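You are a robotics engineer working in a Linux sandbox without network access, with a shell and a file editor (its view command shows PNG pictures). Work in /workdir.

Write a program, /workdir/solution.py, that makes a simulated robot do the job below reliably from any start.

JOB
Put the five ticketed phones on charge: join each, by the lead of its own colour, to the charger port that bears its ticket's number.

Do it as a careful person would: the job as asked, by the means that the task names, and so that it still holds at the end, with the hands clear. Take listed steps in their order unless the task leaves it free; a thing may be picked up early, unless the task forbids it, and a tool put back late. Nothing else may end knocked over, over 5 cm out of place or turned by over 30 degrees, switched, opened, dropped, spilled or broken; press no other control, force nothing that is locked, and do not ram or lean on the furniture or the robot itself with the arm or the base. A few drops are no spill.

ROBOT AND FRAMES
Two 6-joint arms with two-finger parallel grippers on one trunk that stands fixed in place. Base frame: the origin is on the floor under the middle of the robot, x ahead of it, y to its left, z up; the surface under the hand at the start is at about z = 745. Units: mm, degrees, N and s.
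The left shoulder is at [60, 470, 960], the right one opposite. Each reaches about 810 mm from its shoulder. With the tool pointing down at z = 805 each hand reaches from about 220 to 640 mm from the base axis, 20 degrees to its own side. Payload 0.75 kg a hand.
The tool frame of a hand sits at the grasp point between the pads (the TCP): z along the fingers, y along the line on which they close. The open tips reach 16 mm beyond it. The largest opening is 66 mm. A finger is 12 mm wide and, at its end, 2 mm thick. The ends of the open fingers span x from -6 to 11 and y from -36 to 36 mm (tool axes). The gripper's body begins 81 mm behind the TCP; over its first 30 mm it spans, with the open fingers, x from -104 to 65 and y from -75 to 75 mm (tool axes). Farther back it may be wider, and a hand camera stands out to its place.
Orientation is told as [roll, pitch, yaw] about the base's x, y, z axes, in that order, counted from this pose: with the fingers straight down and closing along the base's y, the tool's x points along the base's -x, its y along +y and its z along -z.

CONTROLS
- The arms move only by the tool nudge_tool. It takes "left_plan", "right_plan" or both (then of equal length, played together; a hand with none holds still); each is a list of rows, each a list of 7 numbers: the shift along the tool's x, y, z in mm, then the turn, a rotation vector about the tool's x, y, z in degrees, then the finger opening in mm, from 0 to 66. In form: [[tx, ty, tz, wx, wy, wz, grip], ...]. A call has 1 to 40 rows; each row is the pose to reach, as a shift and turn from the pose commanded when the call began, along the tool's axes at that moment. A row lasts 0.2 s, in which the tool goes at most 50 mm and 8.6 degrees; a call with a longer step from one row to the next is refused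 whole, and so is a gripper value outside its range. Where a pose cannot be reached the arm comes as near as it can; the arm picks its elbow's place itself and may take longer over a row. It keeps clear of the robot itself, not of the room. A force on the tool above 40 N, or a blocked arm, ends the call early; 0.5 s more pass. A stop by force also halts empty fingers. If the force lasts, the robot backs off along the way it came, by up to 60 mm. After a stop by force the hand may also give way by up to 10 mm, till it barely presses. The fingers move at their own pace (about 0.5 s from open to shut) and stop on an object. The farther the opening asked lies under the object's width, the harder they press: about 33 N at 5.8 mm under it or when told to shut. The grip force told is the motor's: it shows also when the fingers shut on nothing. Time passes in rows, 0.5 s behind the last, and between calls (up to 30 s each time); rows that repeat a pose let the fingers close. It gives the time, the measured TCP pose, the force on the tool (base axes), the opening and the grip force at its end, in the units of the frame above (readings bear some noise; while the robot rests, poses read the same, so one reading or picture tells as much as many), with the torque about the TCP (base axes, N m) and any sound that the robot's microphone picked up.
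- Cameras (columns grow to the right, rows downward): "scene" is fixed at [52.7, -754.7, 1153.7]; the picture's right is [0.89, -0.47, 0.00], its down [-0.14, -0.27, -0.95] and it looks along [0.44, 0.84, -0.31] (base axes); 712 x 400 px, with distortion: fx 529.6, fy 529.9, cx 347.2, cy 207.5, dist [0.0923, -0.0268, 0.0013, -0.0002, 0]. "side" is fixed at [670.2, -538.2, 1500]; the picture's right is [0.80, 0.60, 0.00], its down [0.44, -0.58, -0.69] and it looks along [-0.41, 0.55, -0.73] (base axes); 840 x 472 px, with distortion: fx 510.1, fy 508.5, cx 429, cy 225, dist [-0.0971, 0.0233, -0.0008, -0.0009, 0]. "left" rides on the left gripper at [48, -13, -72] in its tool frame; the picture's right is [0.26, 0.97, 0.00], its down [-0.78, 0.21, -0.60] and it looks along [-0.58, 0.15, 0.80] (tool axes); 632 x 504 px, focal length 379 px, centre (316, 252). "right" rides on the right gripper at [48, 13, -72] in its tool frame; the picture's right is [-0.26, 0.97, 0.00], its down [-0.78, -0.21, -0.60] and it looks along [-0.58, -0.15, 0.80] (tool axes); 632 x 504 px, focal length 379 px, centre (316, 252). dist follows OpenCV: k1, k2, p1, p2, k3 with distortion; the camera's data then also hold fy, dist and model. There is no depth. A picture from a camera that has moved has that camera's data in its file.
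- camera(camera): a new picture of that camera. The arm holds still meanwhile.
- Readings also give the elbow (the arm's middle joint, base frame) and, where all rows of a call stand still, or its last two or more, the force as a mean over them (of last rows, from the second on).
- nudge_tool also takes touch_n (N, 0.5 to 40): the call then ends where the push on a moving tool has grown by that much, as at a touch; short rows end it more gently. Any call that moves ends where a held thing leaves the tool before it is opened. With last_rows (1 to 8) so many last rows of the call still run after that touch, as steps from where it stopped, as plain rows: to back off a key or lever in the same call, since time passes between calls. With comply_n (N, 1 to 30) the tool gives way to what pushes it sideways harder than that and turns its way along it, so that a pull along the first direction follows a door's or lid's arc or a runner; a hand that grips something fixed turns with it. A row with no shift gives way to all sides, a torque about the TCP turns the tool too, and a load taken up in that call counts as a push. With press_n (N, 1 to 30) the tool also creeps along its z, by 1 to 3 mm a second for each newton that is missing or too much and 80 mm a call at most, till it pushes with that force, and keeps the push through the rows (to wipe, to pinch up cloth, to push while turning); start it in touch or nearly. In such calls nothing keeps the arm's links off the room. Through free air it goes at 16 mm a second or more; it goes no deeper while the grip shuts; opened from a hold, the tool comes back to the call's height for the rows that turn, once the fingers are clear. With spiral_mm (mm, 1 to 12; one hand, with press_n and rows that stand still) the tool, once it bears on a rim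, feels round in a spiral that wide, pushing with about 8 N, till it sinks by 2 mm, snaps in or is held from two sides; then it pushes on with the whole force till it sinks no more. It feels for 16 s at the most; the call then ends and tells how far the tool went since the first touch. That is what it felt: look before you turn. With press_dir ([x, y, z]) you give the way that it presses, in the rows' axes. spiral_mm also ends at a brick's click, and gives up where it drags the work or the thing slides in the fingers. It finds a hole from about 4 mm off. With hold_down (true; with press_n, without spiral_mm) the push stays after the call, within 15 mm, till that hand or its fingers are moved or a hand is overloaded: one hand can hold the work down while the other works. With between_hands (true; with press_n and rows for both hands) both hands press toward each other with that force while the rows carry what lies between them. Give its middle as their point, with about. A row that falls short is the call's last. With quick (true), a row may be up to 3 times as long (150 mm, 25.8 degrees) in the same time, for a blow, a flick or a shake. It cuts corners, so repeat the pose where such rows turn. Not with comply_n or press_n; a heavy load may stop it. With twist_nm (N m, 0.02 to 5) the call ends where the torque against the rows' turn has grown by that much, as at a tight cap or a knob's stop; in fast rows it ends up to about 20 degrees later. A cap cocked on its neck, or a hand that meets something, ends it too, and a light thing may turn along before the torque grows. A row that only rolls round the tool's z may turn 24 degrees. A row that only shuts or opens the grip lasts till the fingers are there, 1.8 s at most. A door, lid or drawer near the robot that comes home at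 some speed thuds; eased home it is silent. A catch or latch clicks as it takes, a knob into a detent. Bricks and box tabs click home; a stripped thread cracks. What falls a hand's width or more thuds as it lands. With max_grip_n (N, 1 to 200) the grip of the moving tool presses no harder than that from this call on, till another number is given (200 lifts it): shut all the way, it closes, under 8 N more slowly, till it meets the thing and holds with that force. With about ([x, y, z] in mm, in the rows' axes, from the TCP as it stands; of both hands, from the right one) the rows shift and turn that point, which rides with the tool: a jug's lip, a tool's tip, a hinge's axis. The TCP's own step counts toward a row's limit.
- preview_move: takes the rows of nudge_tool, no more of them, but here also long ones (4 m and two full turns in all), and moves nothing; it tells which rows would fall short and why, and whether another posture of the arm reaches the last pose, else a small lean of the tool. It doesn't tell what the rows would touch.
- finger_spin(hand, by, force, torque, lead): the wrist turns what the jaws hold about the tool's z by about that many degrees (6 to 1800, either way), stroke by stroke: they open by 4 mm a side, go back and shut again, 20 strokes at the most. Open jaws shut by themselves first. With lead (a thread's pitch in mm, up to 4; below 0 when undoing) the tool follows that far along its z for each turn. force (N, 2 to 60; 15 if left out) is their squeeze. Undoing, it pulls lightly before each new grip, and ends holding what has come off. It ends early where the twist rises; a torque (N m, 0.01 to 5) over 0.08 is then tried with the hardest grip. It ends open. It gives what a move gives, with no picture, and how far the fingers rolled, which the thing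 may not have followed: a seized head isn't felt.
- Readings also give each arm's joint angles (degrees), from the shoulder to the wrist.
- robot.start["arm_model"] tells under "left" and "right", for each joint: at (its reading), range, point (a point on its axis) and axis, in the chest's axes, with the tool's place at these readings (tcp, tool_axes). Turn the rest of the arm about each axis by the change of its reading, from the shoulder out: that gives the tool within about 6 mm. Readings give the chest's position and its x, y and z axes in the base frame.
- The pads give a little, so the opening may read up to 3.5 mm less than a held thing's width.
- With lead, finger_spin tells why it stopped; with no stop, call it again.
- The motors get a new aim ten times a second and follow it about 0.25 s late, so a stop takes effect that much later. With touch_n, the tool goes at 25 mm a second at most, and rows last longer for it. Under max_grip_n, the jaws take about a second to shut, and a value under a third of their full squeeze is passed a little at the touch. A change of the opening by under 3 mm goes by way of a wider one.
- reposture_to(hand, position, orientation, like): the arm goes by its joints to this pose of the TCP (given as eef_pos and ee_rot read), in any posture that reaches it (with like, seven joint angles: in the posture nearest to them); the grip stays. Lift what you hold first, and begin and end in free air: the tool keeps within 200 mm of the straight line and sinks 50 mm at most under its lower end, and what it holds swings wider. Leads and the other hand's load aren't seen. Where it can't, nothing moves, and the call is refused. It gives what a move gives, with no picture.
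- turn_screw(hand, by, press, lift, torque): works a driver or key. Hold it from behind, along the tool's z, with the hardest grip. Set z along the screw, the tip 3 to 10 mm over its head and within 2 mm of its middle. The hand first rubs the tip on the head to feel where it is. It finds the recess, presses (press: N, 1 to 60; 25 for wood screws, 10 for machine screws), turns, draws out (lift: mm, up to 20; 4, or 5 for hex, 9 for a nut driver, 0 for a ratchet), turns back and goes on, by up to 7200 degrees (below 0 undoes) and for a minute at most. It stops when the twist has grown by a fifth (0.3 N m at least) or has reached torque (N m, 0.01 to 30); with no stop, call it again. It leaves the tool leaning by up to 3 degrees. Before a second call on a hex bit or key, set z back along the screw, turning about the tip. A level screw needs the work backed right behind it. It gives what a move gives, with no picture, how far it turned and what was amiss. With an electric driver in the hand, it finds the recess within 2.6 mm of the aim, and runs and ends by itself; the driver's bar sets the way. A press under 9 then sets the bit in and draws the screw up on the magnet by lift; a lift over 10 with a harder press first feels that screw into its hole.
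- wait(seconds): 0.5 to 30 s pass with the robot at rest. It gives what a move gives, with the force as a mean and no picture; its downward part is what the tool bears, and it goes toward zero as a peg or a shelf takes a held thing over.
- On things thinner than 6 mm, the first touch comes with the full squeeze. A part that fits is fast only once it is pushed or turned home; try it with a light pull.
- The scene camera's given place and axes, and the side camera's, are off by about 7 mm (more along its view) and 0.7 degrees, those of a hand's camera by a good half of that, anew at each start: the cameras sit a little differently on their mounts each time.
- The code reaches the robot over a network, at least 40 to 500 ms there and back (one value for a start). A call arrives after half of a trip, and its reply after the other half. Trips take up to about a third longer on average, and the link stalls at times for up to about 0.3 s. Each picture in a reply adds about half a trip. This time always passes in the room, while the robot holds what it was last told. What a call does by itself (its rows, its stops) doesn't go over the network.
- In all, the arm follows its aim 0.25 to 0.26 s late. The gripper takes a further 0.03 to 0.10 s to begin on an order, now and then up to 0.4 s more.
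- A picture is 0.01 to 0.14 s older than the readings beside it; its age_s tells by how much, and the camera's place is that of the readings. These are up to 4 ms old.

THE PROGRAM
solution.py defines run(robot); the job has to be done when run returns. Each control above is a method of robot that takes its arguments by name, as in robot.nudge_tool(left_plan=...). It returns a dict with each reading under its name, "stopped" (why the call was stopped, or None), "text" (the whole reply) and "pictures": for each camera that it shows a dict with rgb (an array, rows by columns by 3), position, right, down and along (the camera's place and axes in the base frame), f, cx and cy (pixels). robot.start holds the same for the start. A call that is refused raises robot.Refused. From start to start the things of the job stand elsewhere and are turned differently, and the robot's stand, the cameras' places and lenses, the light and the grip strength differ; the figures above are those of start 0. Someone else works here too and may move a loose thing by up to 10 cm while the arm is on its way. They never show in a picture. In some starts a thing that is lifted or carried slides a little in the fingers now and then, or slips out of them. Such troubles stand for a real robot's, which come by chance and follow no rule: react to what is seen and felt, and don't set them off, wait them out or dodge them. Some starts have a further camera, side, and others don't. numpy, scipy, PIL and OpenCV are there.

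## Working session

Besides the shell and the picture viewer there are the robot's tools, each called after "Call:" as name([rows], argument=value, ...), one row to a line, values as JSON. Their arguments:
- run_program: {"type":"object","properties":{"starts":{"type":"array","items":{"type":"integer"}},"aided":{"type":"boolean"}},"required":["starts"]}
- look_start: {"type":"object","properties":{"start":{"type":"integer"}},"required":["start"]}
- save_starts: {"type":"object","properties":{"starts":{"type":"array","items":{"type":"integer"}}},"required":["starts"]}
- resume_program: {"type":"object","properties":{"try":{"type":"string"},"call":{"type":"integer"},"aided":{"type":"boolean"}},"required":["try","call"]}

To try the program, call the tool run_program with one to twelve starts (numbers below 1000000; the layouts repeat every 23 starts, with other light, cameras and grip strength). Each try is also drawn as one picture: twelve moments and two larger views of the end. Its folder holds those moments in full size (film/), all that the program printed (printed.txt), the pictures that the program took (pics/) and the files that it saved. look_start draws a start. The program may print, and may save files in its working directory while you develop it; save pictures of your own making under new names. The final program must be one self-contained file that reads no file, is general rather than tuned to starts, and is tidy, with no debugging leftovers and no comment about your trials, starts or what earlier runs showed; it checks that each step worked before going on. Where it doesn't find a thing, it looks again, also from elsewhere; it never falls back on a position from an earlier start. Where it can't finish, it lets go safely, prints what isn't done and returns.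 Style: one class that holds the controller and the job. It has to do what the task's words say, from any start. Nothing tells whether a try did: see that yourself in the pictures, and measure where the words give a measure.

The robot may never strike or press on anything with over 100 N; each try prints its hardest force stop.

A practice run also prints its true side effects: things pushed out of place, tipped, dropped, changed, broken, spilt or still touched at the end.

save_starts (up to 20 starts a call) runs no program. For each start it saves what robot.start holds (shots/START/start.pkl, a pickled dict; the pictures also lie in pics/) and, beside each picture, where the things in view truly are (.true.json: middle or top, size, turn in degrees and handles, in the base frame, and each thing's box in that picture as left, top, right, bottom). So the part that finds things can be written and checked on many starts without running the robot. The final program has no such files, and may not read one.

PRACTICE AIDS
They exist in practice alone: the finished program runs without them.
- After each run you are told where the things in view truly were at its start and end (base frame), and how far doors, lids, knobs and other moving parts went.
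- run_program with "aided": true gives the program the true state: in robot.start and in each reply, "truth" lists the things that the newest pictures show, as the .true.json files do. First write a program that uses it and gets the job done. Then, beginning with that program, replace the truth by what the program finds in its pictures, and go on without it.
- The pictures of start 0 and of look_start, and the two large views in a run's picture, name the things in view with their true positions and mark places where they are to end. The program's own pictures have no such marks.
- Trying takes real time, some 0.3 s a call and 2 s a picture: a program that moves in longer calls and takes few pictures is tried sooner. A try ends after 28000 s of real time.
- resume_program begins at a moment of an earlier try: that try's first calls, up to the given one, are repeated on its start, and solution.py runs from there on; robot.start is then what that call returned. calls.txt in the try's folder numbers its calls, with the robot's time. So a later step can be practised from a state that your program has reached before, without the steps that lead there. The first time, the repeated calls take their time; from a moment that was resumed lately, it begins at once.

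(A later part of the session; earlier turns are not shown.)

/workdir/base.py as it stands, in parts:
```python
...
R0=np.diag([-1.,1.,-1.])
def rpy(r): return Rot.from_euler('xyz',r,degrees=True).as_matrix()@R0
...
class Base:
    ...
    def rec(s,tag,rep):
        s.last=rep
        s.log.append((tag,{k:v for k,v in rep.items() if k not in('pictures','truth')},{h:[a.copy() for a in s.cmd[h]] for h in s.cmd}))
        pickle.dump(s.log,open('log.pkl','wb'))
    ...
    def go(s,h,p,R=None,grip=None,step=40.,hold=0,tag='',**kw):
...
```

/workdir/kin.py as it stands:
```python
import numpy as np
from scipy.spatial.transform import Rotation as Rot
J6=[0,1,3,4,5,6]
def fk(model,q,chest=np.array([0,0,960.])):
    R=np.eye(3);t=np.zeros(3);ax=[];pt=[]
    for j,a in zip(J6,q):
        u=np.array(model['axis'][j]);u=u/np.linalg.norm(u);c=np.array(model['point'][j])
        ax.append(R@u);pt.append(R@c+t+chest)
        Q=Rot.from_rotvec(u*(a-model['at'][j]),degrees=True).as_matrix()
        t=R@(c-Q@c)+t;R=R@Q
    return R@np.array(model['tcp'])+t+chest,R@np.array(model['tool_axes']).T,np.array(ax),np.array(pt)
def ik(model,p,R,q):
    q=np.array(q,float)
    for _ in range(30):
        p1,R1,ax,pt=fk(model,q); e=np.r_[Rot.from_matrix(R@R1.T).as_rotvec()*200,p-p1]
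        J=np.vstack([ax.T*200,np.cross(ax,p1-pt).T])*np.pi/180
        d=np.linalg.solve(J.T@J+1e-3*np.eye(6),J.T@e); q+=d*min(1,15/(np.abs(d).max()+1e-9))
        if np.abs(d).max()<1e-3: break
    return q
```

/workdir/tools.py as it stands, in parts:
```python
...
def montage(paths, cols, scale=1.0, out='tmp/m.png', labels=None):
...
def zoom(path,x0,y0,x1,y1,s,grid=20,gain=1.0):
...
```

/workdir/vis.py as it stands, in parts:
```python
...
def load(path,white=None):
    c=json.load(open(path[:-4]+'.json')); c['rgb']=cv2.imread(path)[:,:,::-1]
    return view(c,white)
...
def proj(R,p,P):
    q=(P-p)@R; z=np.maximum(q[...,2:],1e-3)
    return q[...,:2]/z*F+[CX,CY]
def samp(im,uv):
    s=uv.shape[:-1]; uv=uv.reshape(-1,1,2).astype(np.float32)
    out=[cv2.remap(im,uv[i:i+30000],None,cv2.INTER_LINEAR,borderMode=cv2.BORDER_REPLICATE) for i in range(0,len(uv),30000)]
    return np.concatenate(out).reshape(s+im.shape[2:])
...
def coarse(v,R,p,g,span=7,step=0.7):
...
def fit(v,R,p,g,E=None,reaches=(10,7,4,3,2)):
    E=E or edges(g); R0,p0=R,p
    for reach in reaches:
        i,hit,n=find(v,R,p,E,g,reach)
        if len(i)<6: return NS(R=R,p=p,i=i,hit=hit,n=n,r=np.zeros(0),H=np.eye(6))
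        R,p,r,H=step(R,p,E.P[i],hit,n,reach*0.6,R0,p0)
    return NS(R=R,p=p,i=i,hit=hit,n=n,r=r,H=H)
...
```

```bash
cd /workdir; d=$(ls -d runs/* | tail -1); tail -8 $d/notes.txt; cat > fr1.py <<EOF
from kin import *; import pickle,sys; from base import rpy
np.set_printoptions(suppress=True,linewidth=190,precision=1,floatmode='fixed')
L=pickle.load(open('$d/log.pkl','rb')); S=pickle.load(open(f'shots/2/start.pkl','rb')); h='left';M=S['arm_model'][h]
q0=None
for t,l,c in L[1:-4]:
    q=np.array(l[h+'_joint angles'])[J6]; qc=ik(M,*c[h],q)
    if q0 is None: q0=qc
    print(t,c[h][0]-[450,90,830],np.array(l[h+'_eef_pos'])-[450,90,830],(qc-q0)[:3],q-qc)
EOF
python3 fr1.py
```

```text
real 47.341984272003174
[450.9, 93.7, 831.0] [0.0, -30.0, 0.4] [52.3, 36.0, 0.0, 87.0, -35.2, 43.5, 75.8]
[450.5, 93.4, 830.5] [0.0, -29.9, 0.4] [52.3, 36.1, 0.0, 86.9, -35.2, 43.5, 75.8]
[450.6, 93.1, 830.6] [0.0, -30.0, 0.4] [52.4, 36.1, 0.0, 86.8, -35.2, 43.5, 75.8]
[450.7, 92.9, 830.7] [0.0, -30.0, 0.4] [52.4, 36.2, 0.0, 86.8, -35.2, 43.5, 75.7]
[372.3  79.4 869.9] [ 0.8998  0.1579 -0.4067]
[372.3  79.4 869.9] [ 0.8999  0.1578 -0.4066]
[372.3  79.3 870. ] [ 0.8999  0.1577 -0.4066]
 [0.0 0.0 0.0] [0.7 5.4 0.3] [0.0 0.0 0.0] [-0.4 -0.5  0.7  0.2  0.0 -0.2]
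s0 [2.0 0.0 0.0] [1.6 4.2 0.6] [-0.2  0.2 -0.4] [-0.2 -0.6  0.8  0.0 -0.0  0.1]
s0 [4.0 0.0 0.0] [2.6 2.7 1.1] [-0.4  0.4 -0.8] [-0.1 -0.6  0.7 -0.0 -0.1  0.3]
s0 [6.0 0.0 0.0] [3.6 0.9 1.1] [-0.6  0.6 -1.1] [ 0.1 -0.5  0.6  0.0 -0.0  0.2]
s0 [8.0 0.0 0.0] [4.8 0.5 1.4] [-0.8  0.8 -1.5] [ 0.2 -0.6  0.7 -0.0 -0.1  0.3]
s0 [10.0  0.0  0.0] [ 7.2 -0.2  1.0] [-0.9  1.0 -1.9] [ 0.2 -0.4  0.4  0.0 -0.1  0.3]
s0 [12.0  0.0  0.0] [ 9.3 -0.4  1.7] [-1.1  1.2 -2.3] [ 0.2 -0.4  0.4  0.1  0.1  0.1]
s0 [14.0  0.0  0.0] [11.3 -0.7  0.6] [-1.3  1.4 -2.7] [ 0.3 -0.3  0.4  0.1  0.0  0.3]
s0 [16.0  0.0  0.0] [13.2 -0.7  0.8] [-1.5  1.6 -3.1] [ 0.3 -0.3  0.4  0.1  0.0  0.3]
s0 [18.0  0.0  0.0] [14.7 -0.1  0.5] [-1.7  1.8 -3.5] [ 0.2 -0.4  0.6  0.1 -0.0  0.3]
s0 [20.0  0.0  0.0] [16.5 -0.7  0.9] [-1.9  2.1 -3.9] [ 0.3 -0.4  0.5 -0.0 -0.1  0.4]
s0 [18.0  0.0  0.0] [16.6 -0.7  1.0] [-1.7  1.8 -3.5] [ 0.1 -0.2  0.1  0.2  0.1  0.0]
s0 [16.0  0.0  0.0] [16.6 -0.7  0.9] [-1.5  1.6 -3.1] [-0.0  0.0 -0.3  0.3  0.0 -0.2]
s0 [14.0  0.0  0.0] [16.8 -0.5  0.9] [-1.3  1.4 -2.7] [-0.2  0.3 -0.7  0.3  0.1 -0.2]
s0 [12.0  0.0  0.0] [14.9 -0.6 -0.5] [-1.1  1.2 -2.3] [-0.2  0.4 -0.8  0.4  0.2 -0.3]
s0 [10.0  0.0  0.0] [12.1  0.8 -3.9] [-0.9  1.0 -1.9] [-0.3  0.6 -0.6  0.3  0.1 -0.2]
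s0 [8.0 0.0 0.0] [10.7  1.4 -5.1] [-0.8  0.8 -1.5] [-0.4  0.8 -0.7  0.3  0.1 -0.3]
s0 [6.0 0.0 0.0] [ 8.3  0.9 -6.6] [-0.6  0.6 -1.1] [-0.3  1.0 -0.8  0.4  0.2 -0.3]
s0 [4.0 0.0 0.0] [ 6.2  1.8 -7.7] [-0.4  0.4 -0.8] [-0.4  1.2 -0.8  0.4  0.2 -0.3]
s0 [2.0 0.0 0.0] [ 3.2  2.1 -7.7] [-0.2  0.2 -0.4] [-0.2  1.0 -0.5  0.3  0.3 -0.2]
s0 [0.0 0.0 0.0] [ 2.1  1.1 -7.5] [ 0.0 -0.0  0.0] [-0.2  1.2 -0.8  0.4  0.2 -0.3]
s2 [0.0 0.0 2.0] [ 1.7  1.5 -6.5] [-0.0 -0.2 -0.1] [-0.2  1.1 -0.6  0.1  0.1  0.0]
s2 [0.0 0.0 4.0] [ 1.4  1.8 -5.1] [-0.0 -0.4 -0.1] [-0.2  1.3 -0.5  0.0  0.1  0.2]
s2 [0.0 0.0 6.0] [ 1.1  1.9 -2.7] [-0.0 -0.6 -0.2] [-0.2  1.2 -0.4 -0.0  0.1  0.3]
s2 [0.0 0.0 8.0] [ 0.8  2.3 -2.3] [-0.0 -0.8 -0.2] [-0.2  1.3 -0.4  0.0 -0.0  0.3]
s2 [ 0.0  0.0 10.0] [ 0.4  2.1 -0.4] [-0.0 -1.0 -0.3] [-0.2  1.3 -0.2 -0.0 -0.1  0.4]
s2 [ 0.0  0.0 12.0] [0.2 2.5 1.0] [-0.0 -1.2 -0.4] [-0.2  1.3 -0.1  0.0 -0.1  0.4]
s2 [ 0.0  0.0 14.0] [-0.2  2.9  2.4] [-0.0 -1.4 -0.5] [-0.1  1.3 -0.1  0.1  0.1  0.3]
s2 [ 0.0  0.0 16.0] [-0.1  2.8  4.1] [-0.0 -1.6 -0.5] [-0.1  1.3 -0.1 -0.1 -0.1  0.3]
s2 [ 0.0  0.0 18.0] [-0.5  3.1  5.5] [-0.0 -1.8 -0.6] [-0.1  1.3 -0.0 -0.0 -0.1  0.4]
s2 [ 0.0  0.0 20.0] [-0.7  3.2  7.5] [-0.0 -2.0 -0.7] [-0.1  1.3  0.1 -0.1 -0.1  0.4]
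s2 [ 0.0  0.0 18.0] [-0.6  3.1  7.8] [-0.0 -1.8 -0.6] [-0.1  1.1 -0.0  0.2  0.1  0.2]
s2 [ 0.0  0.0 16.0] [-0.6  2.7  7.9] [-0.0 -1.6 -0.5] [-0.1  0.9 -0.1  0.2  0.3 -0.1]
s2 [ 0.0  0.0 14.0] [-0.2  1.8  8.4] [-0.0 -1.4 -0.5] [-0.1  0.7 -0.2  0.4  0.2 -0.3]
s2 [ 0.0  0.0 12.0] [0.5 1.0 8.9] [-0.0 -1.2 -0.4] [-0.1  0.5 -0.2  0.2  0.1 -0.2]
s2 [ 0.0  0.0 10.0] [1.0 0.5 9.1] [-0.0 -1.0 -0.3] [-0.1  0.3 -0.3  0.3  0.1 -0.2]
s2 [0.0 0.0 8.0] [1.3 0.2 9.3] [-0.0 -0.8 -0.2] [-0.1  0.1 -0.4  0.3  0.3 -0.1]
s2 [0.0 0.0 6.0] [ 1.7 -0.5  9.2] [-0.0 -0.6 -0.2] [-0.1 -0.1 -0.4  0.4  0.4 -0.2]
s2 [0.0 0.0 4.0] [ 1.9 -1.0  7.9] [-0.0 -0.4 -0.1] [-0.1 -0.1 -0.5  0.3  0.3 -0.3]
s2 [0.0 0.0 2.0] [ 2.5 -1.3  6.4] [-0.0 -0.2 -0.1] [-0.1 -0.2 -0.6  0.3  0.2 -0.1]
s2 [0.0 0.0 0.0] [ 2.7 -1.7  6.0] [-0.0 -0.0  0.0] [-0.1 -0.4 -0.5  0.3  0.2 -0.2]
s1 [0.0 2.0 0.0] [ 1.6 -0.7  4.0] [-0.1 -0.3  0.5] [ 0.0 -0.1 -0.7  0.3  0.2 -0.2]
s1 [0.0 4.0 0.0] [0.2 1.0 1.3] [-0.3 -0.5  1.0] [ 0.2  0.2 -0.7  0.3  0.3 -0.2]
s1 [0.0 6.0 0.0] [-0.2  3.0 -0.9] [-0.4 -0.8  1.5] [ 0.2  0.4 -0.7  0.3  0.2 -0.3]
s1 [0.0 8.0 0.0] [-1.1  5.9 -4.1] [-0.6 -1.0  1.9] [ 0.3  0.7 -0.4  0.2  0.1 -0.1]
s1 [ 0.0 10.0  0.0] [-1.3  7.8 -6.0] [-0.7 -1.3  2.4] [ 0.2  0.9 -0.5  0.2  0.0 -0.1]
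s1 [ 0.0 12.0  0.0] [-1.5 10.1 -7.9] [-0.9 -1.5  2.9] [ 0.2  1.2 -0.6  0.3  0.1 -0.2]
s1 [ 0.0 10.0  0.0] [-1.9 11.0 -8.4] [-0.7 -1.3  2.4] [ 0.0  0.8  0.1  0.1 -0.2 -0.0]
s1 [0.0 8.0 0.0] [-2.0 12.0 -8.1] [-0.6 -1.0  1.9] [-0.1  0.6  0.6  0.0 -0.1  0.0]
s1 [0.0 6.0 0.0] [-0.8 10.5 -5.7] [-0.4 -0.8  1.5] [-0.3  0.3  0.5  0.0  0.0  0.0]
s1 [0.0 4.0 0.0] [ 0.6  9.0 -3.4] [-0.3 -0.5  1.0] [-0.4  0.1  0.5 -0.0 -0.1  0.1]
s1 [0.0 2.0 0.0] [ 0.7  6.2 -0.6] [-0.1 -0.3  0.5] [-0.3 -0.2  0.5 -0.0  0.0  0.1]
s1 [0.0 0.0 0.0] [0.8 4.0 0.9] [ 0.0  0.0 -0.0] [-0.3 -0.5  0.6 -0.0 -0.1  0.2]
```

```bash
cd /workdir; python3 -c "
from tools import *
import glob
fs=sorted(glob.glob('runs/005_start2/pics/*_left.png'))
def gm(f): return (255*(cv2.imread(f)/255.)**0.55).astype(np.uint8)
montage([zoom(gm(f),0,0,632,504,1.0,50) for f in [fs[14],fs[18],fs[19],fs[20],fs[21],fs[22]]],3,1,'tmp/m3.png',[66,40,24,17,12,0])
"
```

```text
(no output)
```

View /workdir/tmp/m3.png

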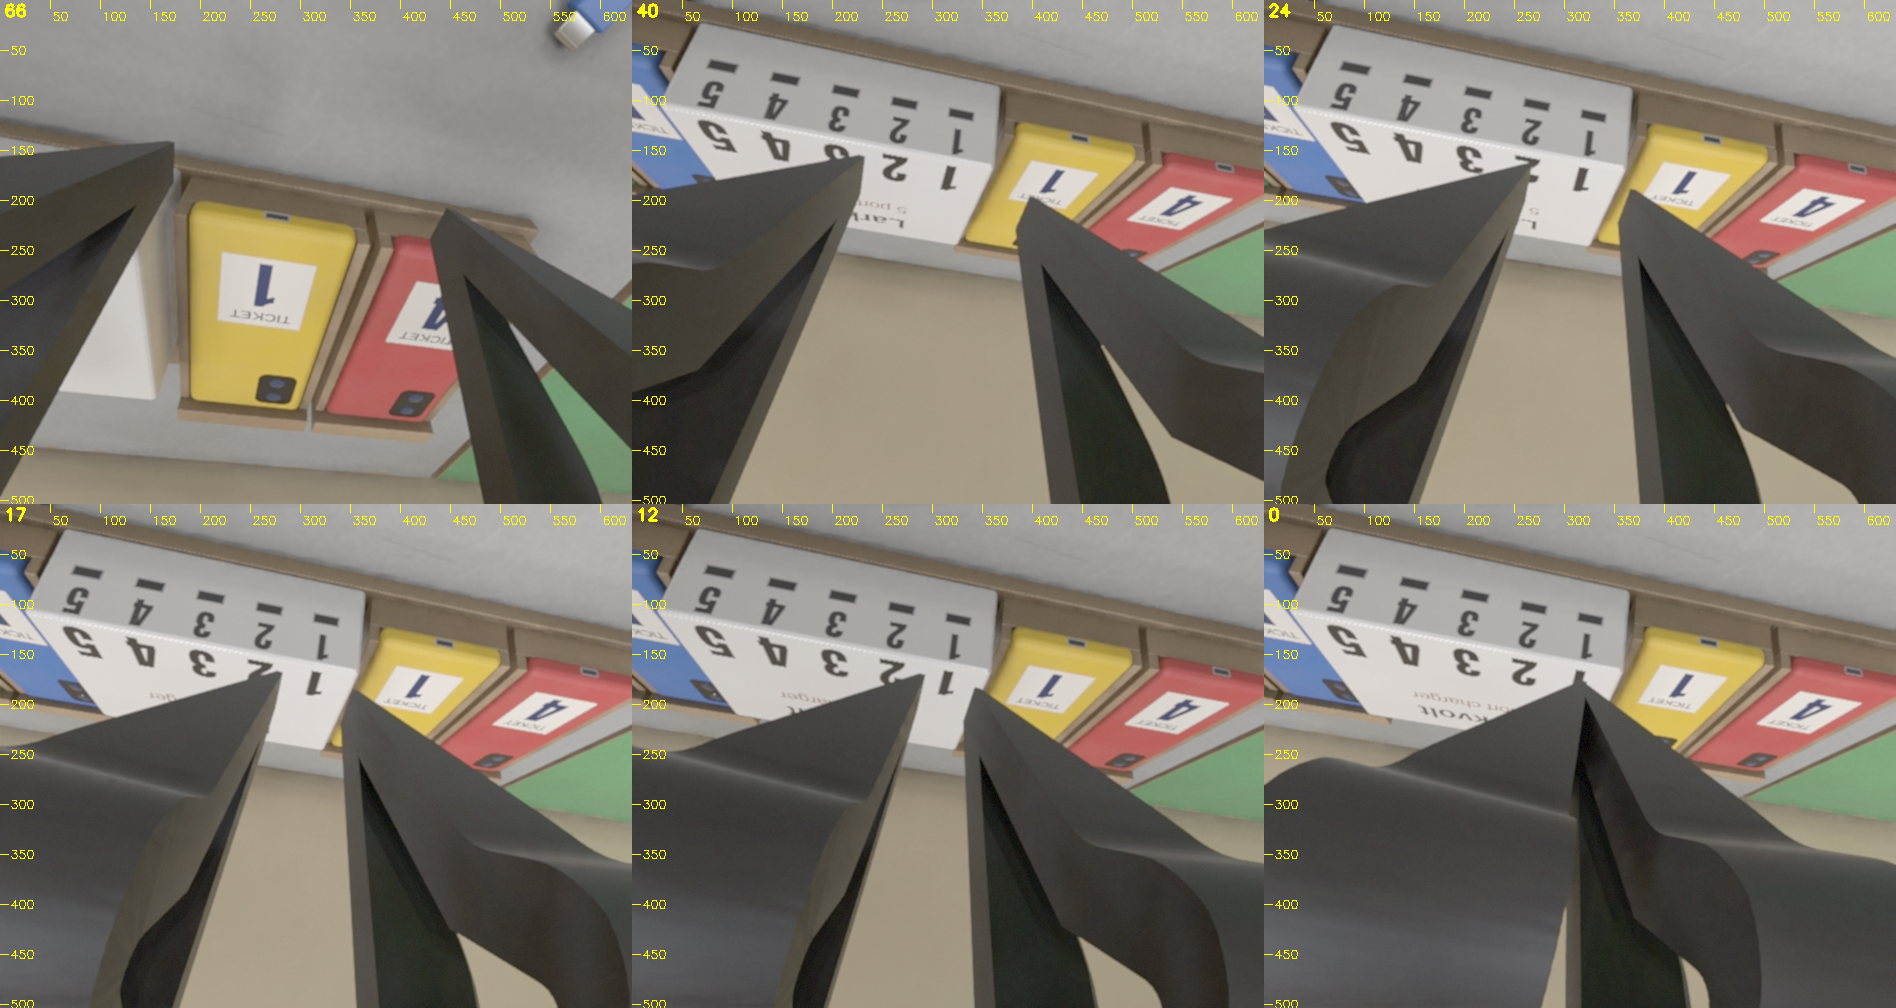

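```bash
cd /workdir; cat > fing0.py <<'EOF'
from vis import *; import pickle,glob
from scipy.optimize import least_squares
np.set_printoptions(suppress=True,linewidth=190,precision=2)
def mount(h):
    s=1 if h=='left' else -1
    R=np.array([[0.256*s,0.967,0],[-0.776,0.205*s,-0.5965],[-0.5765,0.1528*s,0.8027]]).T; u,_,vt=np.linalg.svd(R)
    return u@vt,np.array([48.4,-12.8*s,-72.4])
def lines(x,w,s):
    L=np.array([[[6,x[0],x[1]],[-6,x[2],x[3]]],[[x[4],x[5],10],[x[6],x[7],-30]],[[x[8],x[9],12],[x[10],x[11],-15]]],float)
    L[...,1]=(L[...,1]+w/2)*s; return L
x0=np.array([0,16,0,16,-6,0,-15,0,7,3,18,18.])
R,p=mount('left'); p=p+[-2.4,1.7,5.7]
obs=[(66,-1,0,(174,143)),(66,-1,0,(174,181)),(66,-1,1,(174,181)),(66,-1,1,(0,480)),(66,-1,2,(168,141)),(66,-1,2,(0,157)),(66,1,0,(445,208)),(66,1,0,(431,240)),(66,1,1,(431,240)),(66,1,1,(484,504)),(66,1,2,(449,208)),(66,1,2,(632,298)),
(24,-1,1,(258,205)),(24,-1,1,(150,504)),(24,-1,2,(260,164)),(24,-1,2,(0,226)),(24,1,0,(366,189)),(24,1,0,(355,222)),(24,1,1,(355,222)),(24,1,1,(378,504)),(24,1,2,(369,189)),(24,1,2,(632,352)),(0,-1,2,(312,176)),(0,-1,2,(130,262)),(0,1,2,(322,178)),(0,1,2,(530,338))]
def res(x):
    r=[]
    for w,s,k,u in obs:
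        a,b=proj(R,p+x[12:],lines(x,w,s)[k]); d=(b-a)/np.linalg.norm(b-a);e=u-a;r.append(d[0]*e[1]-d[1]*e[0])
    return np.r_[r,(x[:12]-x0)*0.02,x[12:]*0.3]
s=least_squares(res,np.r_[x0,0,0,0]); print(s.x,s.fun); X=s.x[:12]
def fedges(x,w):
    P=[];T=[];O=[];nm=[]
    for s in (-1,1):
        for k,((a,b),o,ts) in enumerate(zip(lines(x,w,s),([0,-s,0.3],[-1,-s,0],[1,s*0.3,0.8]),(np.linspace(0.2,0.8,8),np.linspace(0,1,16),np.linspace(0,0.9,16)))):
            if (k==0 and w<30) or (k==1 and w<15): continue
            for t in ts: P.append(a+(b-a)*t);T.append((b-a)/np.linalg.norm(b-a));O.append(o);nm.append(k)
    P=np.array(P); return NS(P=P,T=np.array(T),O=np.array(O,float),k=np.array(nm))
def ffind(v,R,p,E,reach):
    uv=proj(R,p,E.P); t=proj(R,p,E.P+E.T)-uv; t/=np.linalg.norm(t,axis=1,keepdims=True)
    n=np.c_[-t[:,1],t[:,0]]; n*=np.sign(((proj(R,p,E.P+E.O)-uv)*n).sum(1))[:,None]
    s=np.arange(-reach-1.5,reach+1.6,0.5); prof=samp(v.val,uv[:,None]+s[None,:,None]*n[:,None])
    gr=prof[:,4:]-prof[:,:-4]; s=s[2:-2]; k=(gr*(prof[:,:-4]<0.55))[:,1:-1].argmax(1)+1;i=np.arange(len(uv)); a,b,c=gr[i,k-1],gr[i,k],gr[i,k+1]
    ok=(b>0.15)&(uv>4).all(1)&(uv<[627,499]).all(1)
    hit=uv+(s[k]+0.5*np.clip(0.5*(a-c)/np.minimum(a-2*b+c,-1e-6),-1,1))[:,None]*n
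    return np.flatnonzero(ok),hit[ok],n[ok]
def fcoarse(v,R,p,E):
    a=np.arange(-14,14.1,1.0); D=np.array([(x,y,z) for x in a for y in a for z in np.arange(-12,12.1,3)])@R.T
    uv=proj(R,p,E.P); t=proj(R,p,E.P+E.T)-uv; t/=np.linalg.norm(t,axis=1,keepdims=True)
    n=np.c_[-t[:,1],t[:,0]]; n*=np.sign(((proj(R,p,E.P+E.O)-uv)*n).sum(1))[:,None]
    m=cv2.GaussianBlur(np.minimum(v.val,0.6),(0,0),2)
    uv=proj(R,p+D[:,None],E.P[None]); sc=(samp(m,uv+4*n)-samp(m,uv-4*n)).sum(1)
    return p+D[sc.argmax()]
groups=[]
for i in range(23):
    S=pickle.load(open(f'shots/{i}/start.pkl','rb'))
    for h in ('left','right'):
        v=load(f'shots/{i}/pics/000_{h}.png'); vs=[(NS(val=v.val),S[h+'_gripper_width'])]
        if i in (2,4):
            fs=sorted(glob.glob(f'runs/005_start{i}/pics/*_{h}.png'))
            vs+=[(NS(val=load(f,v.white).val),w) for f,w in zip(fs[18:23],(40,24,17,12,0.1))]
        R,p=mount(h); groups.append(NS(i=i,h=h,vs=vs,R=R,p=fcoarse(v,R,p,fedges(X,66)),R0=R,p0=p))
for it,reach in enumerate((8,6,4,3,2,2,2,2)):
    A=np.eye(12)*0.01;b=np.zeros(12);rs=[];keep=[]
    for G in groups:
        Js=[];Jg=[];r=[]
        for v,w in G.vs:
            E=fedges(X,w); i,hit,n=ffind(v,G.R,G.p,E,reach); q=(E.P[i]-G.p)@G.R
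            dq=np.c_[n*F/q[:,2:],-(n*q[:,:2]).sum(1)*F/q[:,2]**2]; Js.append(np.c_[np.cross(dq,q),-dq@G.R.T])
            dP=np.array([fedges(X+np.eye(12)[k],w).P-E.P for k in range(12)]); Jg.append(np.einsum('nj,knj->nk',dq@G.R.T,dP[:,i])); r.append(((proj(G.R,G.p,E.P[i])-hit)*n).sum(1))
        J=np.vstack(Js);Jg=np.vstack(Jg);r=np.concatenate(r);w=1/(1+(r/reach*2)**2)**2/0.5**2; rs.append(r)
        Sg=np.diag([np.radians(0.4)**-2]*3+[3.**-2]*3);e=np.r_[Rot.from_matrix(G.R0.T@G.R).as_rotvec(),G.p-G.p0]
        H=np.linalg.inv(J.T@(J*w[:,None])+Sg);B=J.T@(Jg*w[:,None]);g=J.T@(w*r)+Sg@e
        A+=Jg.T@(Jg*w[:,None])-B.T@H@B;b+=Jg.T@(w*r)-B.T@H@g;keep.append((H,B,g))
    dx=-np.linalg.solve(A,b);X=X+dx
    for G,(H,B,g) in zip(groups,keep):
        x=-H@(g+B@dx);G.R=G.R@Rot.from_rotvec(x[:3]).as_matrix();G.p=G.p+x[3:]
    print(X,np.concatenate(rs).std().round(2))
Z=np.array([np.r_[Rot.from_matrix(G.R0.T@G.R).as_rotvec(degrees=True),G.p-G.p0,len(r),r.std()] for G,r in zip(groups,rs)])
print(Z[4:10],'\n',Z.mean(0),Z.std(0),Z.min(0),Z.max(0),sep='\n')
EOF
python3 fing0.py
```

```text
[  0.32  16.48  -1.11  11.52  -3.34   0.73 -17.71   4.88   9.22   2.33  15.73  11.95  -0.01   0.58   0.03] [ 0.49 -0.94 -1.56  0.66 -0.09 -5.02  0.   -0.   -0.74  1.32 -0.42 -6.62  0.47 -0.87  0.42  2.46  0.57 -1.09 -0.64 -1.34  0.27 -2.01  0.67  0.56  0.35  6.44  0.01  0.01 -0.02 -0.09  0.05
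  0.01 -0.05  0.1   0.04 -0.01 -0.05 -0.12 -0.    0.18  0.01]
[ -0.26  17.4    0.43  13.98  -2.65   0.53 -17.09   4.53  10.59   2.57  16.2   13.76] 2.34
[ -0.41  17.36   0.67  14.04  -2.61   0.5  -17.13   4.54  10.49   2.87  15.97  14.37] 1.06
[ -0.45  17.25   0.75  14.24  -2.66   0.52 -17.17   4.55  10.39   3.16  15.87  14.68] 0.82
[ -0.49  17.04   0.77  14.46  -2.68   0.53 -17.23   4.57  10.27   3.53  15.75  15.02] 0.71
[ -0.51  16.84   0.79  14.72  -2.71   0.54 -17.27   4.58  10.16   3.86  15.64  15.39] 0.63
[ -0.52  16.69   0.79  14.92  -2.73   0.54 -17.28   4.58  10.15   3.9   15.59  15.53] 0.64
[ -0.53  16.58   0.79  15.11  -2.73   0.54 -17.28   4.58  10.15   3.9   15.58  15.55] 0.63
[ -0.53  16.47   0.8   15.33  -2.72   0.54 -17.27   4.58  10.15   3.91  15.59  15.54] 0.62
[[ -0.16   0.19   0.24  -1.44   1.99   7.35 342.     0.84]
 [  0.2    0.1   -0.08  -3.49  -3.49   1.3  341.     0.8 ]
 [  0.26   0.24   0.03   0.15  -3.65  -0.12  78.     0.71]
 [ -0.33  -0.05   0.03   2.75   1.17  -3.27  78.     0.49]
 [  0.21   0.1   -0.06  -5.32   0.69   0.35 337.     0.75]
 [ -0.18   0.52   0.1   -2.72  -0.08  -3.12 330.     0.74]]


[ -0.01   0.06   0.04   0.    -0.18  -0.   101.09   0.55]
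[ 0.2   0.24  0.27  3.14  2.33  3.46 72.98  0.1 ]
[-0.44 -0.52 -0.61 -8.51 -6.29 -7.6  73.    0.37]
[  0.44   0.55   0.63   6.88   5.07   7.65 342.     0.84]
```

```bash
cd /workdir; python3 - <<'EOF'
s=open('fing0.py').read()
s=s.replace("[[[6,x[0],x[1]],[-6,x[2],x[3]]]","[[[10,x[0],x[1]],[-1,x[2],x[3]]]")
s=s.replace("X=s.x[:12]","X=np.array([0,16.3,0,16.3,-2.72,0.54,-17.27,4.58,10.15,3.9,15.59,15.54])")
s+='''
for w in (66,40,24,17):
  for h in ('left','right'):
    G=[G for G in groups if G.i==2 and G.h==h][0]
    v=[v for v,ww in G.vs if abs(ww-w)<1][0]; E=fedges(X,w); i,hit,n=ffind(v,G.R,G.p,E,3); r=np.full(len(E.P),np.nan); r[i]=((proj(G.R,G.p,E.P[i])-hit)*n).sum(1)
    print(w,h,' | '.join(' '.join('%.1f'%x for x in q[::2]) for q in np.split(r,np.flatnonzero(np.diff(E.k))+1)))
'''
open('fing0.py','w').write(s)
EOF
python3 fing0.py | tail -22
```

```text
[  0.08  16.58  -0.15  16.12  -2.72   0.54 -17.28   4.59  10.15   3.89  15.6   15.51] 0.45
[  0.08  16.58  -0.15  16.11  -2.72   0.54 -17.28   4.59  10.15   3.89  15.6   15.51] 0.45
[[ -0.15   0.19   0.24  -1.42   1.99   7.24 343.     0.79]
 [  0.2    0.1   -0.08  -3.49  -3.49   1.3  342.     0.74]
 [  0.25   0.26   0.04   0.15  -3.69  -0.11  80.     0.8 ]
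 [ -0.32  -0.04   0.03   2.76   1.16  -3.35  79.     0.14]
 [  0.21   0.11  -0.06  -5.32   0.67   0.34 338.     0.67]
 [ -0.19   0.52   0.11  -2.72  -0.07  -3.08 327.     0.69]]


[ -0.02   0.06   0.04   0.    -0.18  -0.   101.87   0.26]
[ 0.21  0.25  0.27  3.14  2.33  3.47 72.75  0.19]
[-0.45 -0.51 -0.64 -8.52 -6.32 -7.63 75.    0.1 ]
[  0.49   0.57   0.64   6.89   5.01   7.71 343.     0.8 ]
66 left -0.9 -0.8 -0.5 -0.6 | -0.6 -0.4 -3.5 -0.5 -0.6 -0.7 -0.8 -1.2 | -0.4 -0.3 -0.0 -0.0 0.2 0.2 0.0 0.1 | -0.5 -0.6 -0.5 -0.8 | 0.0 -0.0 -1.4 -0.1 -0.3 -0.4 -0.4 -0.4 | -0.4 -0.0 -0.5 -0.1 -0.3 -0.2 -0.2 -0.0
66 right -0.1 0.5 0.4 -0.0 | 0.4 0.1 0.1 0.3 0.0 0.1 -0.0 0.0 | -0.2 -0.2 -0.3 -0.2 -0.2 -0.3 -0.1 -0.1 | 0.0 0.2 0.3 0.1 | 0.0 -0.1 -0.1 0.1 0.1 0.1 -0.1 -0.2 | -0.2 -0.4 -0.3 -0.1 -0.2 0.3 0.0 0.4
40 left -0.5 -0.5 -0.5 0.0 | -0.5 -0.1 -0.5 -0.1 -0.4 -0.2 -0.3 -0.2 | 0.3 nan 0.0 0.0 -0.0 0.1 0.0 0.3 | -0.5 -0.4 -0.5 -0.5 | nan -0.1 -0.1 -0.0 -0.1 -0.1 -0.3 -0.4 | 0.1 0.2 -0.0 -0.0 0.0 0.1 -0.6 0.4
40 right -0.0 0.0 -0.0 -1.0 | -0.4 0.1 0.3 -0.1 0.1 0.1 0.0 0.4 | -0.1 -0.4 0.0 0.0 0.0 0.0 -0.4 -0.1 | -0.5 -2.0 -1.0 0.2 | 0.2 0.3 0.0 -0.1 0.0 0.0 -0.0 -0.0 | -1.5 0.1 0.2 -0.4 -0.3 -0.4 -0.1 0.3
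24 left 0.5 0.1 nan 0.1 0.3 0.1 0.0 -0.1 | 0.0 0.0 0.2 0.1 0.4 -0.2 0.0 -0.0 | 0.1 0.3 -0.1 -0.0 0.0 -0.0 0.3 0.1 | 0.2 0.2 0.0 0.1 0.0 -0.4 0.1 0.3
24 right -0.0 -0.1 0.3 -0.1 0.1 0.3 0.3 0.4 | 0.3 0.4 0.2 -0.1 nan 0.3 0.2 0.5 | 0.3 0.1 -0.0 0.1 0.0 0.1 0.1 0.0 | 0.1 0.0 0.1 -1.8 -0.0 0.3 -0.3 -0.2
17 left 0.0 0.0 nan 0.1 0.0 0.3 0.3 0.1 | 0.3 nan -1.5 -0.0 0.0 -0.0 -0.5 -0.0 | 0.3 0.3 0.3 0.0 0.1 0.2 0.3 0.0 | 0.1 0.1 0.3 0.2 0.4 0.2 0.1 0.2
17 right 0.2 0.3 0.3 0.3 0.3 0.3 0.0 0.3 | 0.4 0.1 0.3 0.1 0.0 nan 0.3 0.1 | -3.1 nan 0.1 0.1 0.2 0.1 0.1 0.3 | -0.5 0.0 -0.1 0.1 -0.3 -0.1 -0.1 -0.2
```

```bash
cd /workdir; python3 -c "
from tools import *
a=zoom('runs/006_start2/pics/003_left.png',130,0,640,260,3.6,gain=1.4)
b=zoom('runs/006_start2/pics/006_left.png',130,60,640,260,3.6,gain=1.4)
cv2.imwrite('tmp/m3.png',np.vstack([a,b]))
"
```

```text
(no output)
```

View /workdir/tmp/m3.png

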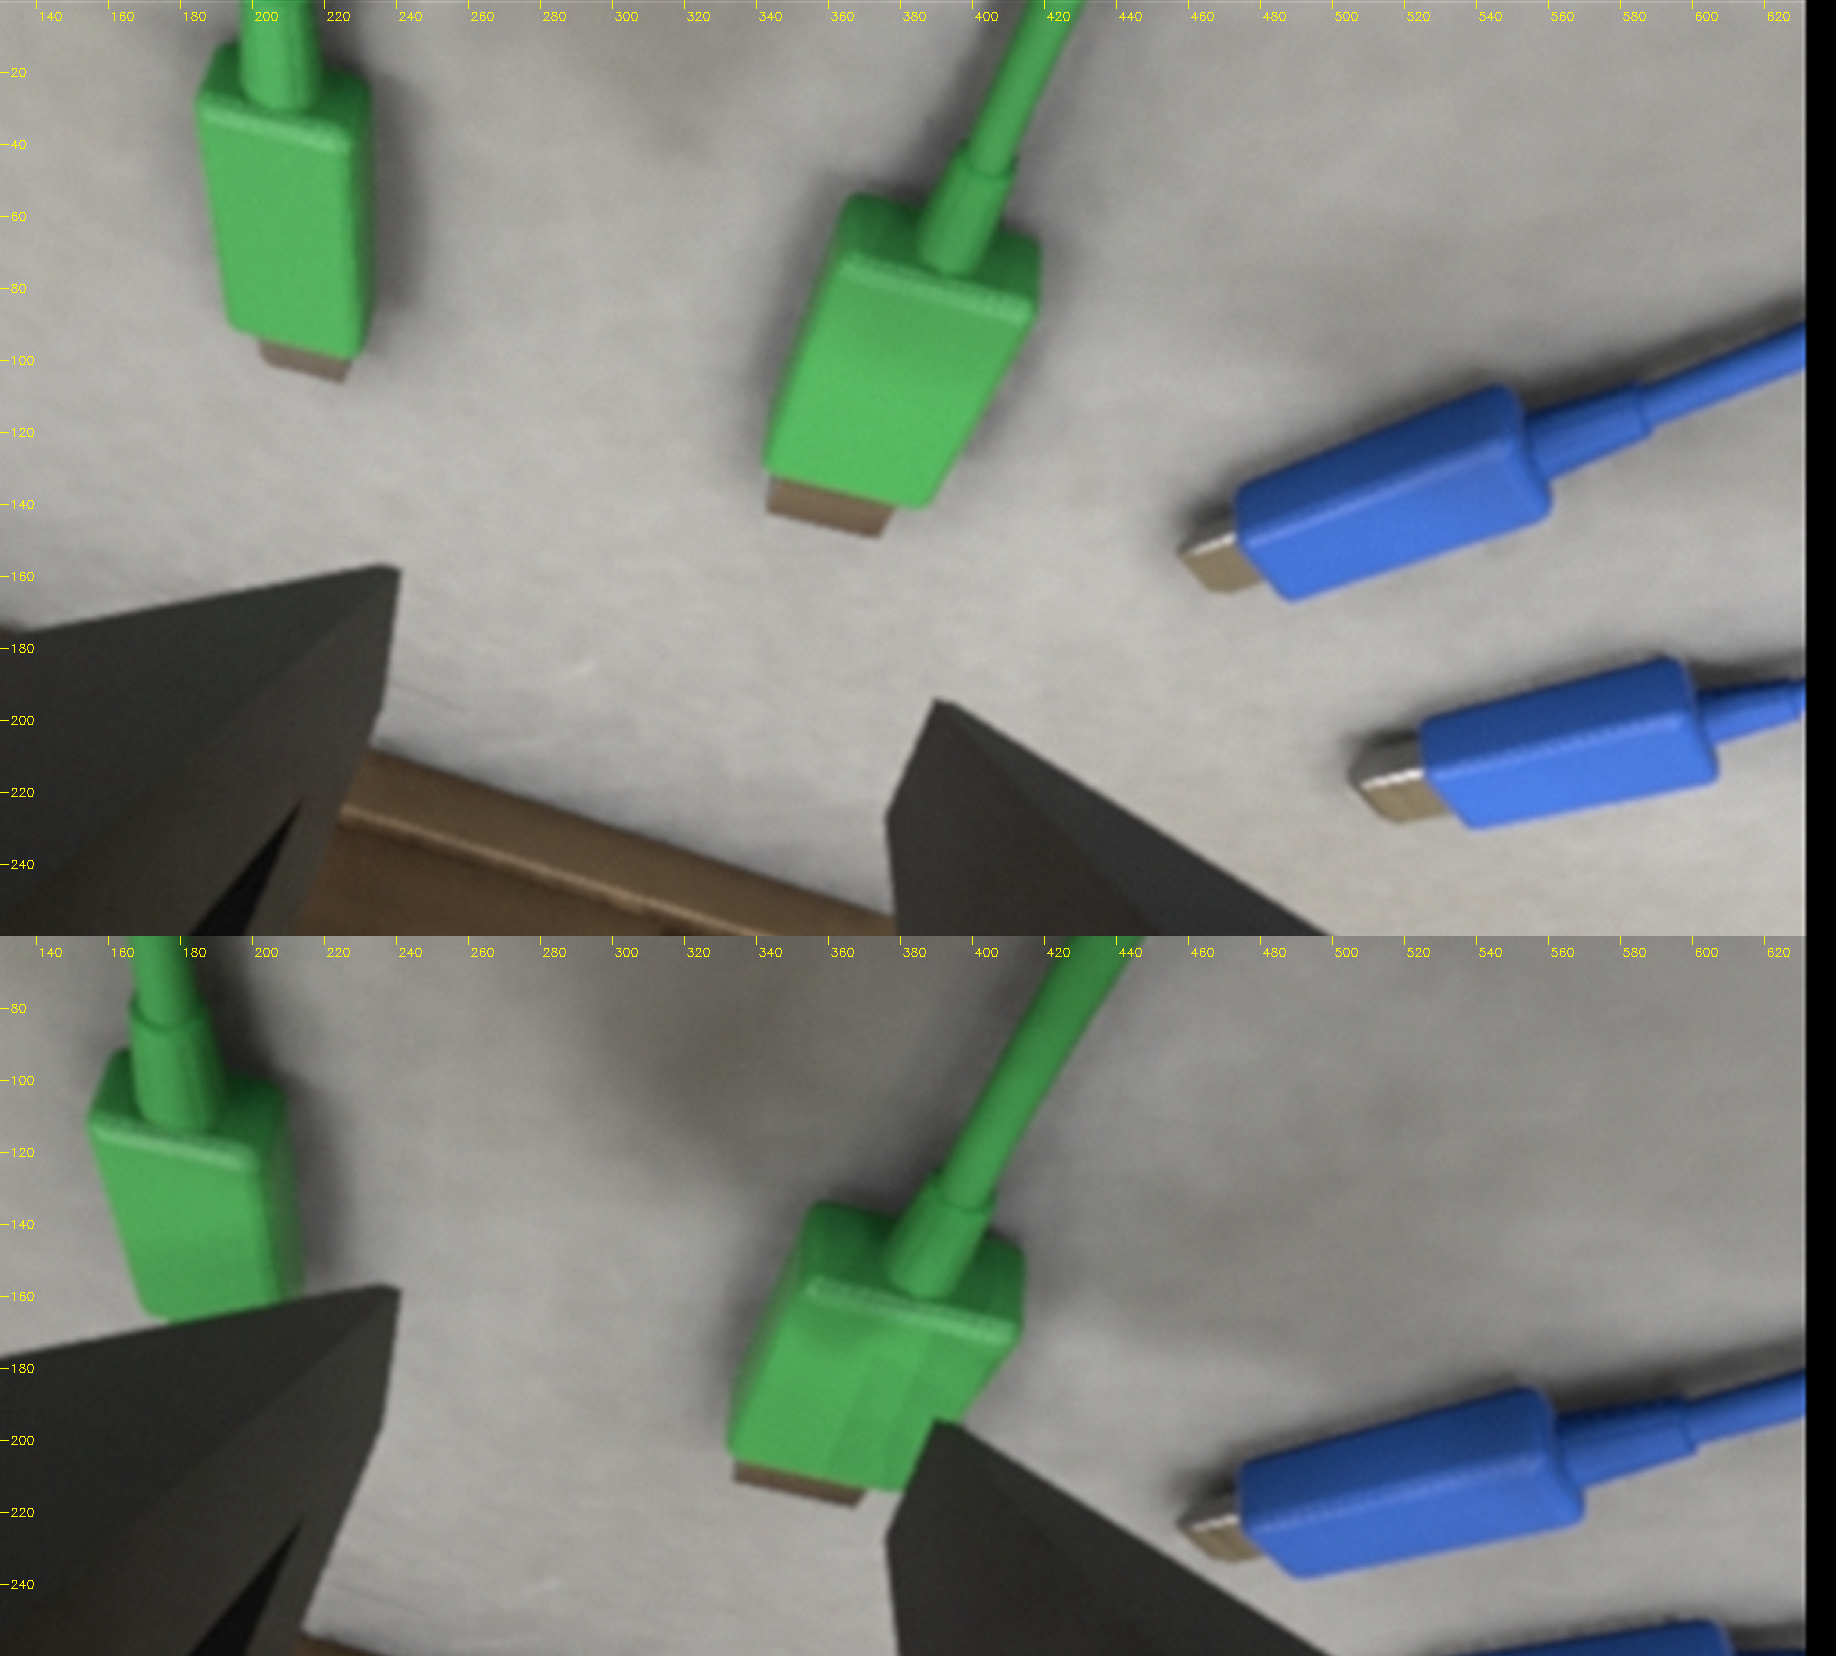

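```bash
cd /workdir; cat base.py > solution.py; cat >> solution.py <<'EOF'
def run(robot):
    b=Base(robot)
    T={t['name']:t for t in robot.start['truth']}
    def pic(h):
        c=b.pic(h); b.rec('pic',{**b.last,'cam':{k:v for k,v in c.items() if k!='rgb'}})
    b.go('right',[330,-330,1020],rpy([0,0,0]))
    h='left'
    R=rpy([0,-30,0]); p=np.array([465,100,825.])
    b.go(h,p,R,hold=2); pic(h)
    for d in ([-25,0,0],[25,0,0],[0,25,0],[0,-25,0],[0,0,25],[0,0,-25],[-25,25,0],[20,-25,0]):
        b.go(h,p+d,R); b.go(h,p,R,hold=2); pic(h)
    for w in ([10,-30,0],[-10,-30,0],[0,-20,0],[0,-40,0],[0,-30,10],[0,-30,-10]):
        b.go(h,p,rpy(w)); b.go(h,p,R,hold=2); pic(h)
    for name in ('large green plug','small green plug'):
        t=T[name]; a=t['yaw']+90; c=np.array(t['centre'])
        for pitch,da,dist in ((0,0,40),(10,40,35),(-20,-50,30),(-30,0,25),(-10,70,40)):
            R=rpy([0,pitch,a+da]); b.go(h,c+[0,0,dist+15]+R[:,0]*-10,R,hold=2); pic(h)
EOF
```

```text
(no output)
```

Call:
run_program(starts=[2], aided=true)

```text
start 2: the program ran to its end; ended at 79 s after 65 calls; force stops 0; side effects: none; picture: runs/008_start2/film.png
truly, at the start (base frame, mm): red lead middle [301.0, -35.0, 749.0]; large red plug middle [400.0, 25.0, 749.0], turned -77.0 degrees; small red plug middle [440.0, -19.0, 749.0], turned -80.0 degrees; yellow lead middle [359.0, -283.0, 747.0]; large yellow plug middle [483.0, -245.0, 749.0], turned -85.0 degrees; small yellow plug middle [488.0, -297.0, 749.0], turned -85.0 degrees; blue lead middle [299.0, 313.0, 747.0]; large blue plug middle [427.0, 292.0, 749.0], turned -111.0 degrees; small blue plug middle [408.0, 243.0, 749.0], turned -111.0 degrees; green lead middle [302.0, 144.0,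 747.0]; large green plug middle [419.0, 198.0, 749.0], turned -77.0 degrees; small green plug middle [430.0, 148.0, 749.0], turned -77.0 degrees; purple lead middle [314.0, -67.0, 747.0]; large purple plug middle [443.0, -75.0, 749.0], turned -101.0 degrees; small purple plug middle [429.0, -125.0, 749.0], turned -107.0 degrees; blue phone middle [600.0, -75.0, 785.0], turned -90.0 degrees
truly, at the end (base frame, mm): red lead middle [301.0, -35.0, 749.0]; large red plug middle [400.0, 25.0, 749.0], turned -77.0 degrees; small red plug middle [440.0, -19.0, 749.0], turned -80.0 degrees; yellow lead middle [359.0, -283.0, 747.0]; large yellow plug middle [483.0, -245.0, 749.0], turned -85.0 degrees; small yellow plug middle [488.0, -297.0, 749.0], turned -85.0 degrees; blue lead middle [299.0, 313.0, 747.0]; large blue plug middle [427.0, 292.0, 749.0], turned -111.0 degrees; small blue plug middle [408.0, 243.0, 749.0], turned -111.0 degrees; green lead middle [302.0, 144.0, 747.0]; large green plug middle [419.0, 198.0, 749.0], turned -77.0 degrees; small green plug middle [430.0, 148.0, 749.0], turned -77.0 degrees; purple lead middle [314.0, -67.0, 747.0]; large purple plug middle [443.0, -75.0, 749.0], turned -101.0 degrees; small purple plug middle [429.0, -125.0, 749.0], turned -107.0 degrees; yellow phone middle [600.0, 185.0, 785.0], turned -90.0 degrees
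```

```bash
cd /workdir; cat > bl0.py <<'EOF'
from vis import *; from kin import *; import pickle,glob; from base import rpy
np.set_printoptions(suppress=True,linewidth=170,precision=2,floatmode='fixed')
G,D=pickle.load(open('tmp/fit1.pkl','rb')); g=NS(**G)
L=[l[1] for l in pickle.load(open('runs/008_start2/log.pkl','rb')) if l[0]=='pic']; S=pickle.load(open(f'shots/2/start.pkl','rb')); M=S['arm_model']['left']
fs=sorted(glob.glob('runs/008_start2/pics/*_left.png')); white=load(fs[0]).white; o=np.array([525,55,745.])
Rm=None
for f,l,nm in list(zip(fs[1:],L,['first','+x','-x','-y','+y','-z','+z','+x-y','-x+y','-roll','+roll','-p','+p','-yaw','+yaw'])):
    v=load(f,white); R,p=coarse(v,v.R,v.p-o,g); r=fit(v,R,p,g); r=fit(v,r.R,r.p,g,reaches=(5,3,2))
    tip=np.array([0,-30,110.])
    Rt=rpy(l['left_ee_rot']); pq,Rq,_,_=fk(M,np.array(l['left_joint angles'])[J6])
    print('%6s'%nm,len(r.i),Rot.from_matrix(r.R@v.R.T).as_rotvec(degrees=True),r.p+o-v.p,'tip',r.p+o+r.R@tip-v.p-v.R@tip,'cam-tcp',Rt.T@(v.p-l['left_eef_pos']),'cam-fk',Rq.T@(v.p-pq))
EOF
python3 bl0.py
```

```text
 first 119 [ 0.88 -1.88 -4.09] [-0.16 -5.58 -1.88] tip [  2.75 -10.84   1.16] cam-tcp [ 48.66 -12.77 -72.82] cam-fk [ 48.97 -12.79 -72.54]
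    +x 118 [ 0.79 -1.92 -4.23] [-0.07 -5.04 -1.96] tip [  2.90 -10.65   1.15] cam-tcp [ 48.86 -12.83 -72.93] cam-fk [ 48.74 -12.80 -72.99]
    -x 115 [ 1.13 -1.97 -3.73] [ 0.24 -6.72 -2.64] tip [  3.30 -11.07   0.59] cam-tcp [ 48.90 -12.68 -73.13] cam-fk [ 48.81 -13.12 -72.91]
    -y 124 [ 0.82 -1.93 -4.15] [-0.18 -5.19 -2.22] tip [  2.80 -10.64   0.90] cam-tcp [ 48.67 -12.88 -73.14] cam-fk [ 48.31 -12.95 -73.38]
    +y 113 [ 1.17 -2.00 -3.68] [ 0.27 -6.77 -3.03] tip [  3.34 -11.01   0.24] cam-tcp [ 48.56 -13.01 -73.28] cam-fk [ 48.78 -13.22 -73.32]
    -z 126 [ 0.89 -1.99 -4.07] [-0.22 -5.57 -2.17] tip [  2.74 -10.86   1.06] cam-tcp [ 48.72 -12.68 -73.23] cam-fk [ 49.19 -12.91 -72.93]
    +z 101 [ 0.76 -2.25 -4.23] [-0.69 -4.92 -3.37] tip [  2.80 -10.52   0.23] cam-tcp [ 48.71 -12.93 -73.31] cam-fk [ 49.06 -13.34 -73.36]
  +x-y 120 [ 0.86 -1.94 -4.08] [-0.03 -5.40 -2.18] tip [  2.91 -10.70   0.96] cam-tcp [ 48.58 -12.89 -73.02] cam-fk [ 48.30 -12.79 -73.17]
  -x+y 110 [ 1.14 -1.97 -3.69] [ 0.28 -6.87 -2.68] tip [  3.30 -11.17   0.54] cam-tcp [ 48.77 -12.72 -72.80] cam-fk [ 48.42 -12.55 -73.13]
 -roll 113 [ 1.17 -1.98 -3.68] [ 0.41 -6.88 -2.80] tip [  3.47 -11.12   0.45] cam-tcp [ 48.88 -13.00 -72.96] cam-fk [ 48.20 -12.81 -73.20]
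 +roll 115 [ 0.77 -1.91 -4.23] [ 0.01 -4.99 -1.96] tip [  2.96 -10.60   1.12] cam-tcp [ 48.68 -12.86 -73.08] cam-fk [ 48.90 -13.19 -73.04]
    -p 111 [ 1.16 -1.96 -3.71] [ 0.37 -6.66 -2.79] tip [  3.43 -10.95   0.44] cam-tcp [ 48.65 -12.89 -73.08] cam-fk [ 49.04 -13.00 -72.99]
    +p 115 [ 1.13 -1.88 -3.71] [ 0.36 -6.82 -2.41] tip [  3.32 -11.13   0.68] cam-tcp [ 48.81 -12.76 -72.78] cam-fk [ 48.42 -12.81 -72.91]
  -yaw 109 [ 1.14 -1.92 -3.68] [ 0.54 -6.84 -2.59] tip [  3.52 -11.14   0.58] cam-tcp [ 48.84 -12.86 -73.06] cam-fk [ 48.81 -12.74 -73.37]
  +yaw 120 [ 0.84 -1.88 -4.20] [ 0.14 -5.19 -1.92] tip [  3.08 -10.70   1.14] cam-tcp [ 48.87 -12.82 -73.16] cam-fk [ 49.24 -12.62 -72.64]
```

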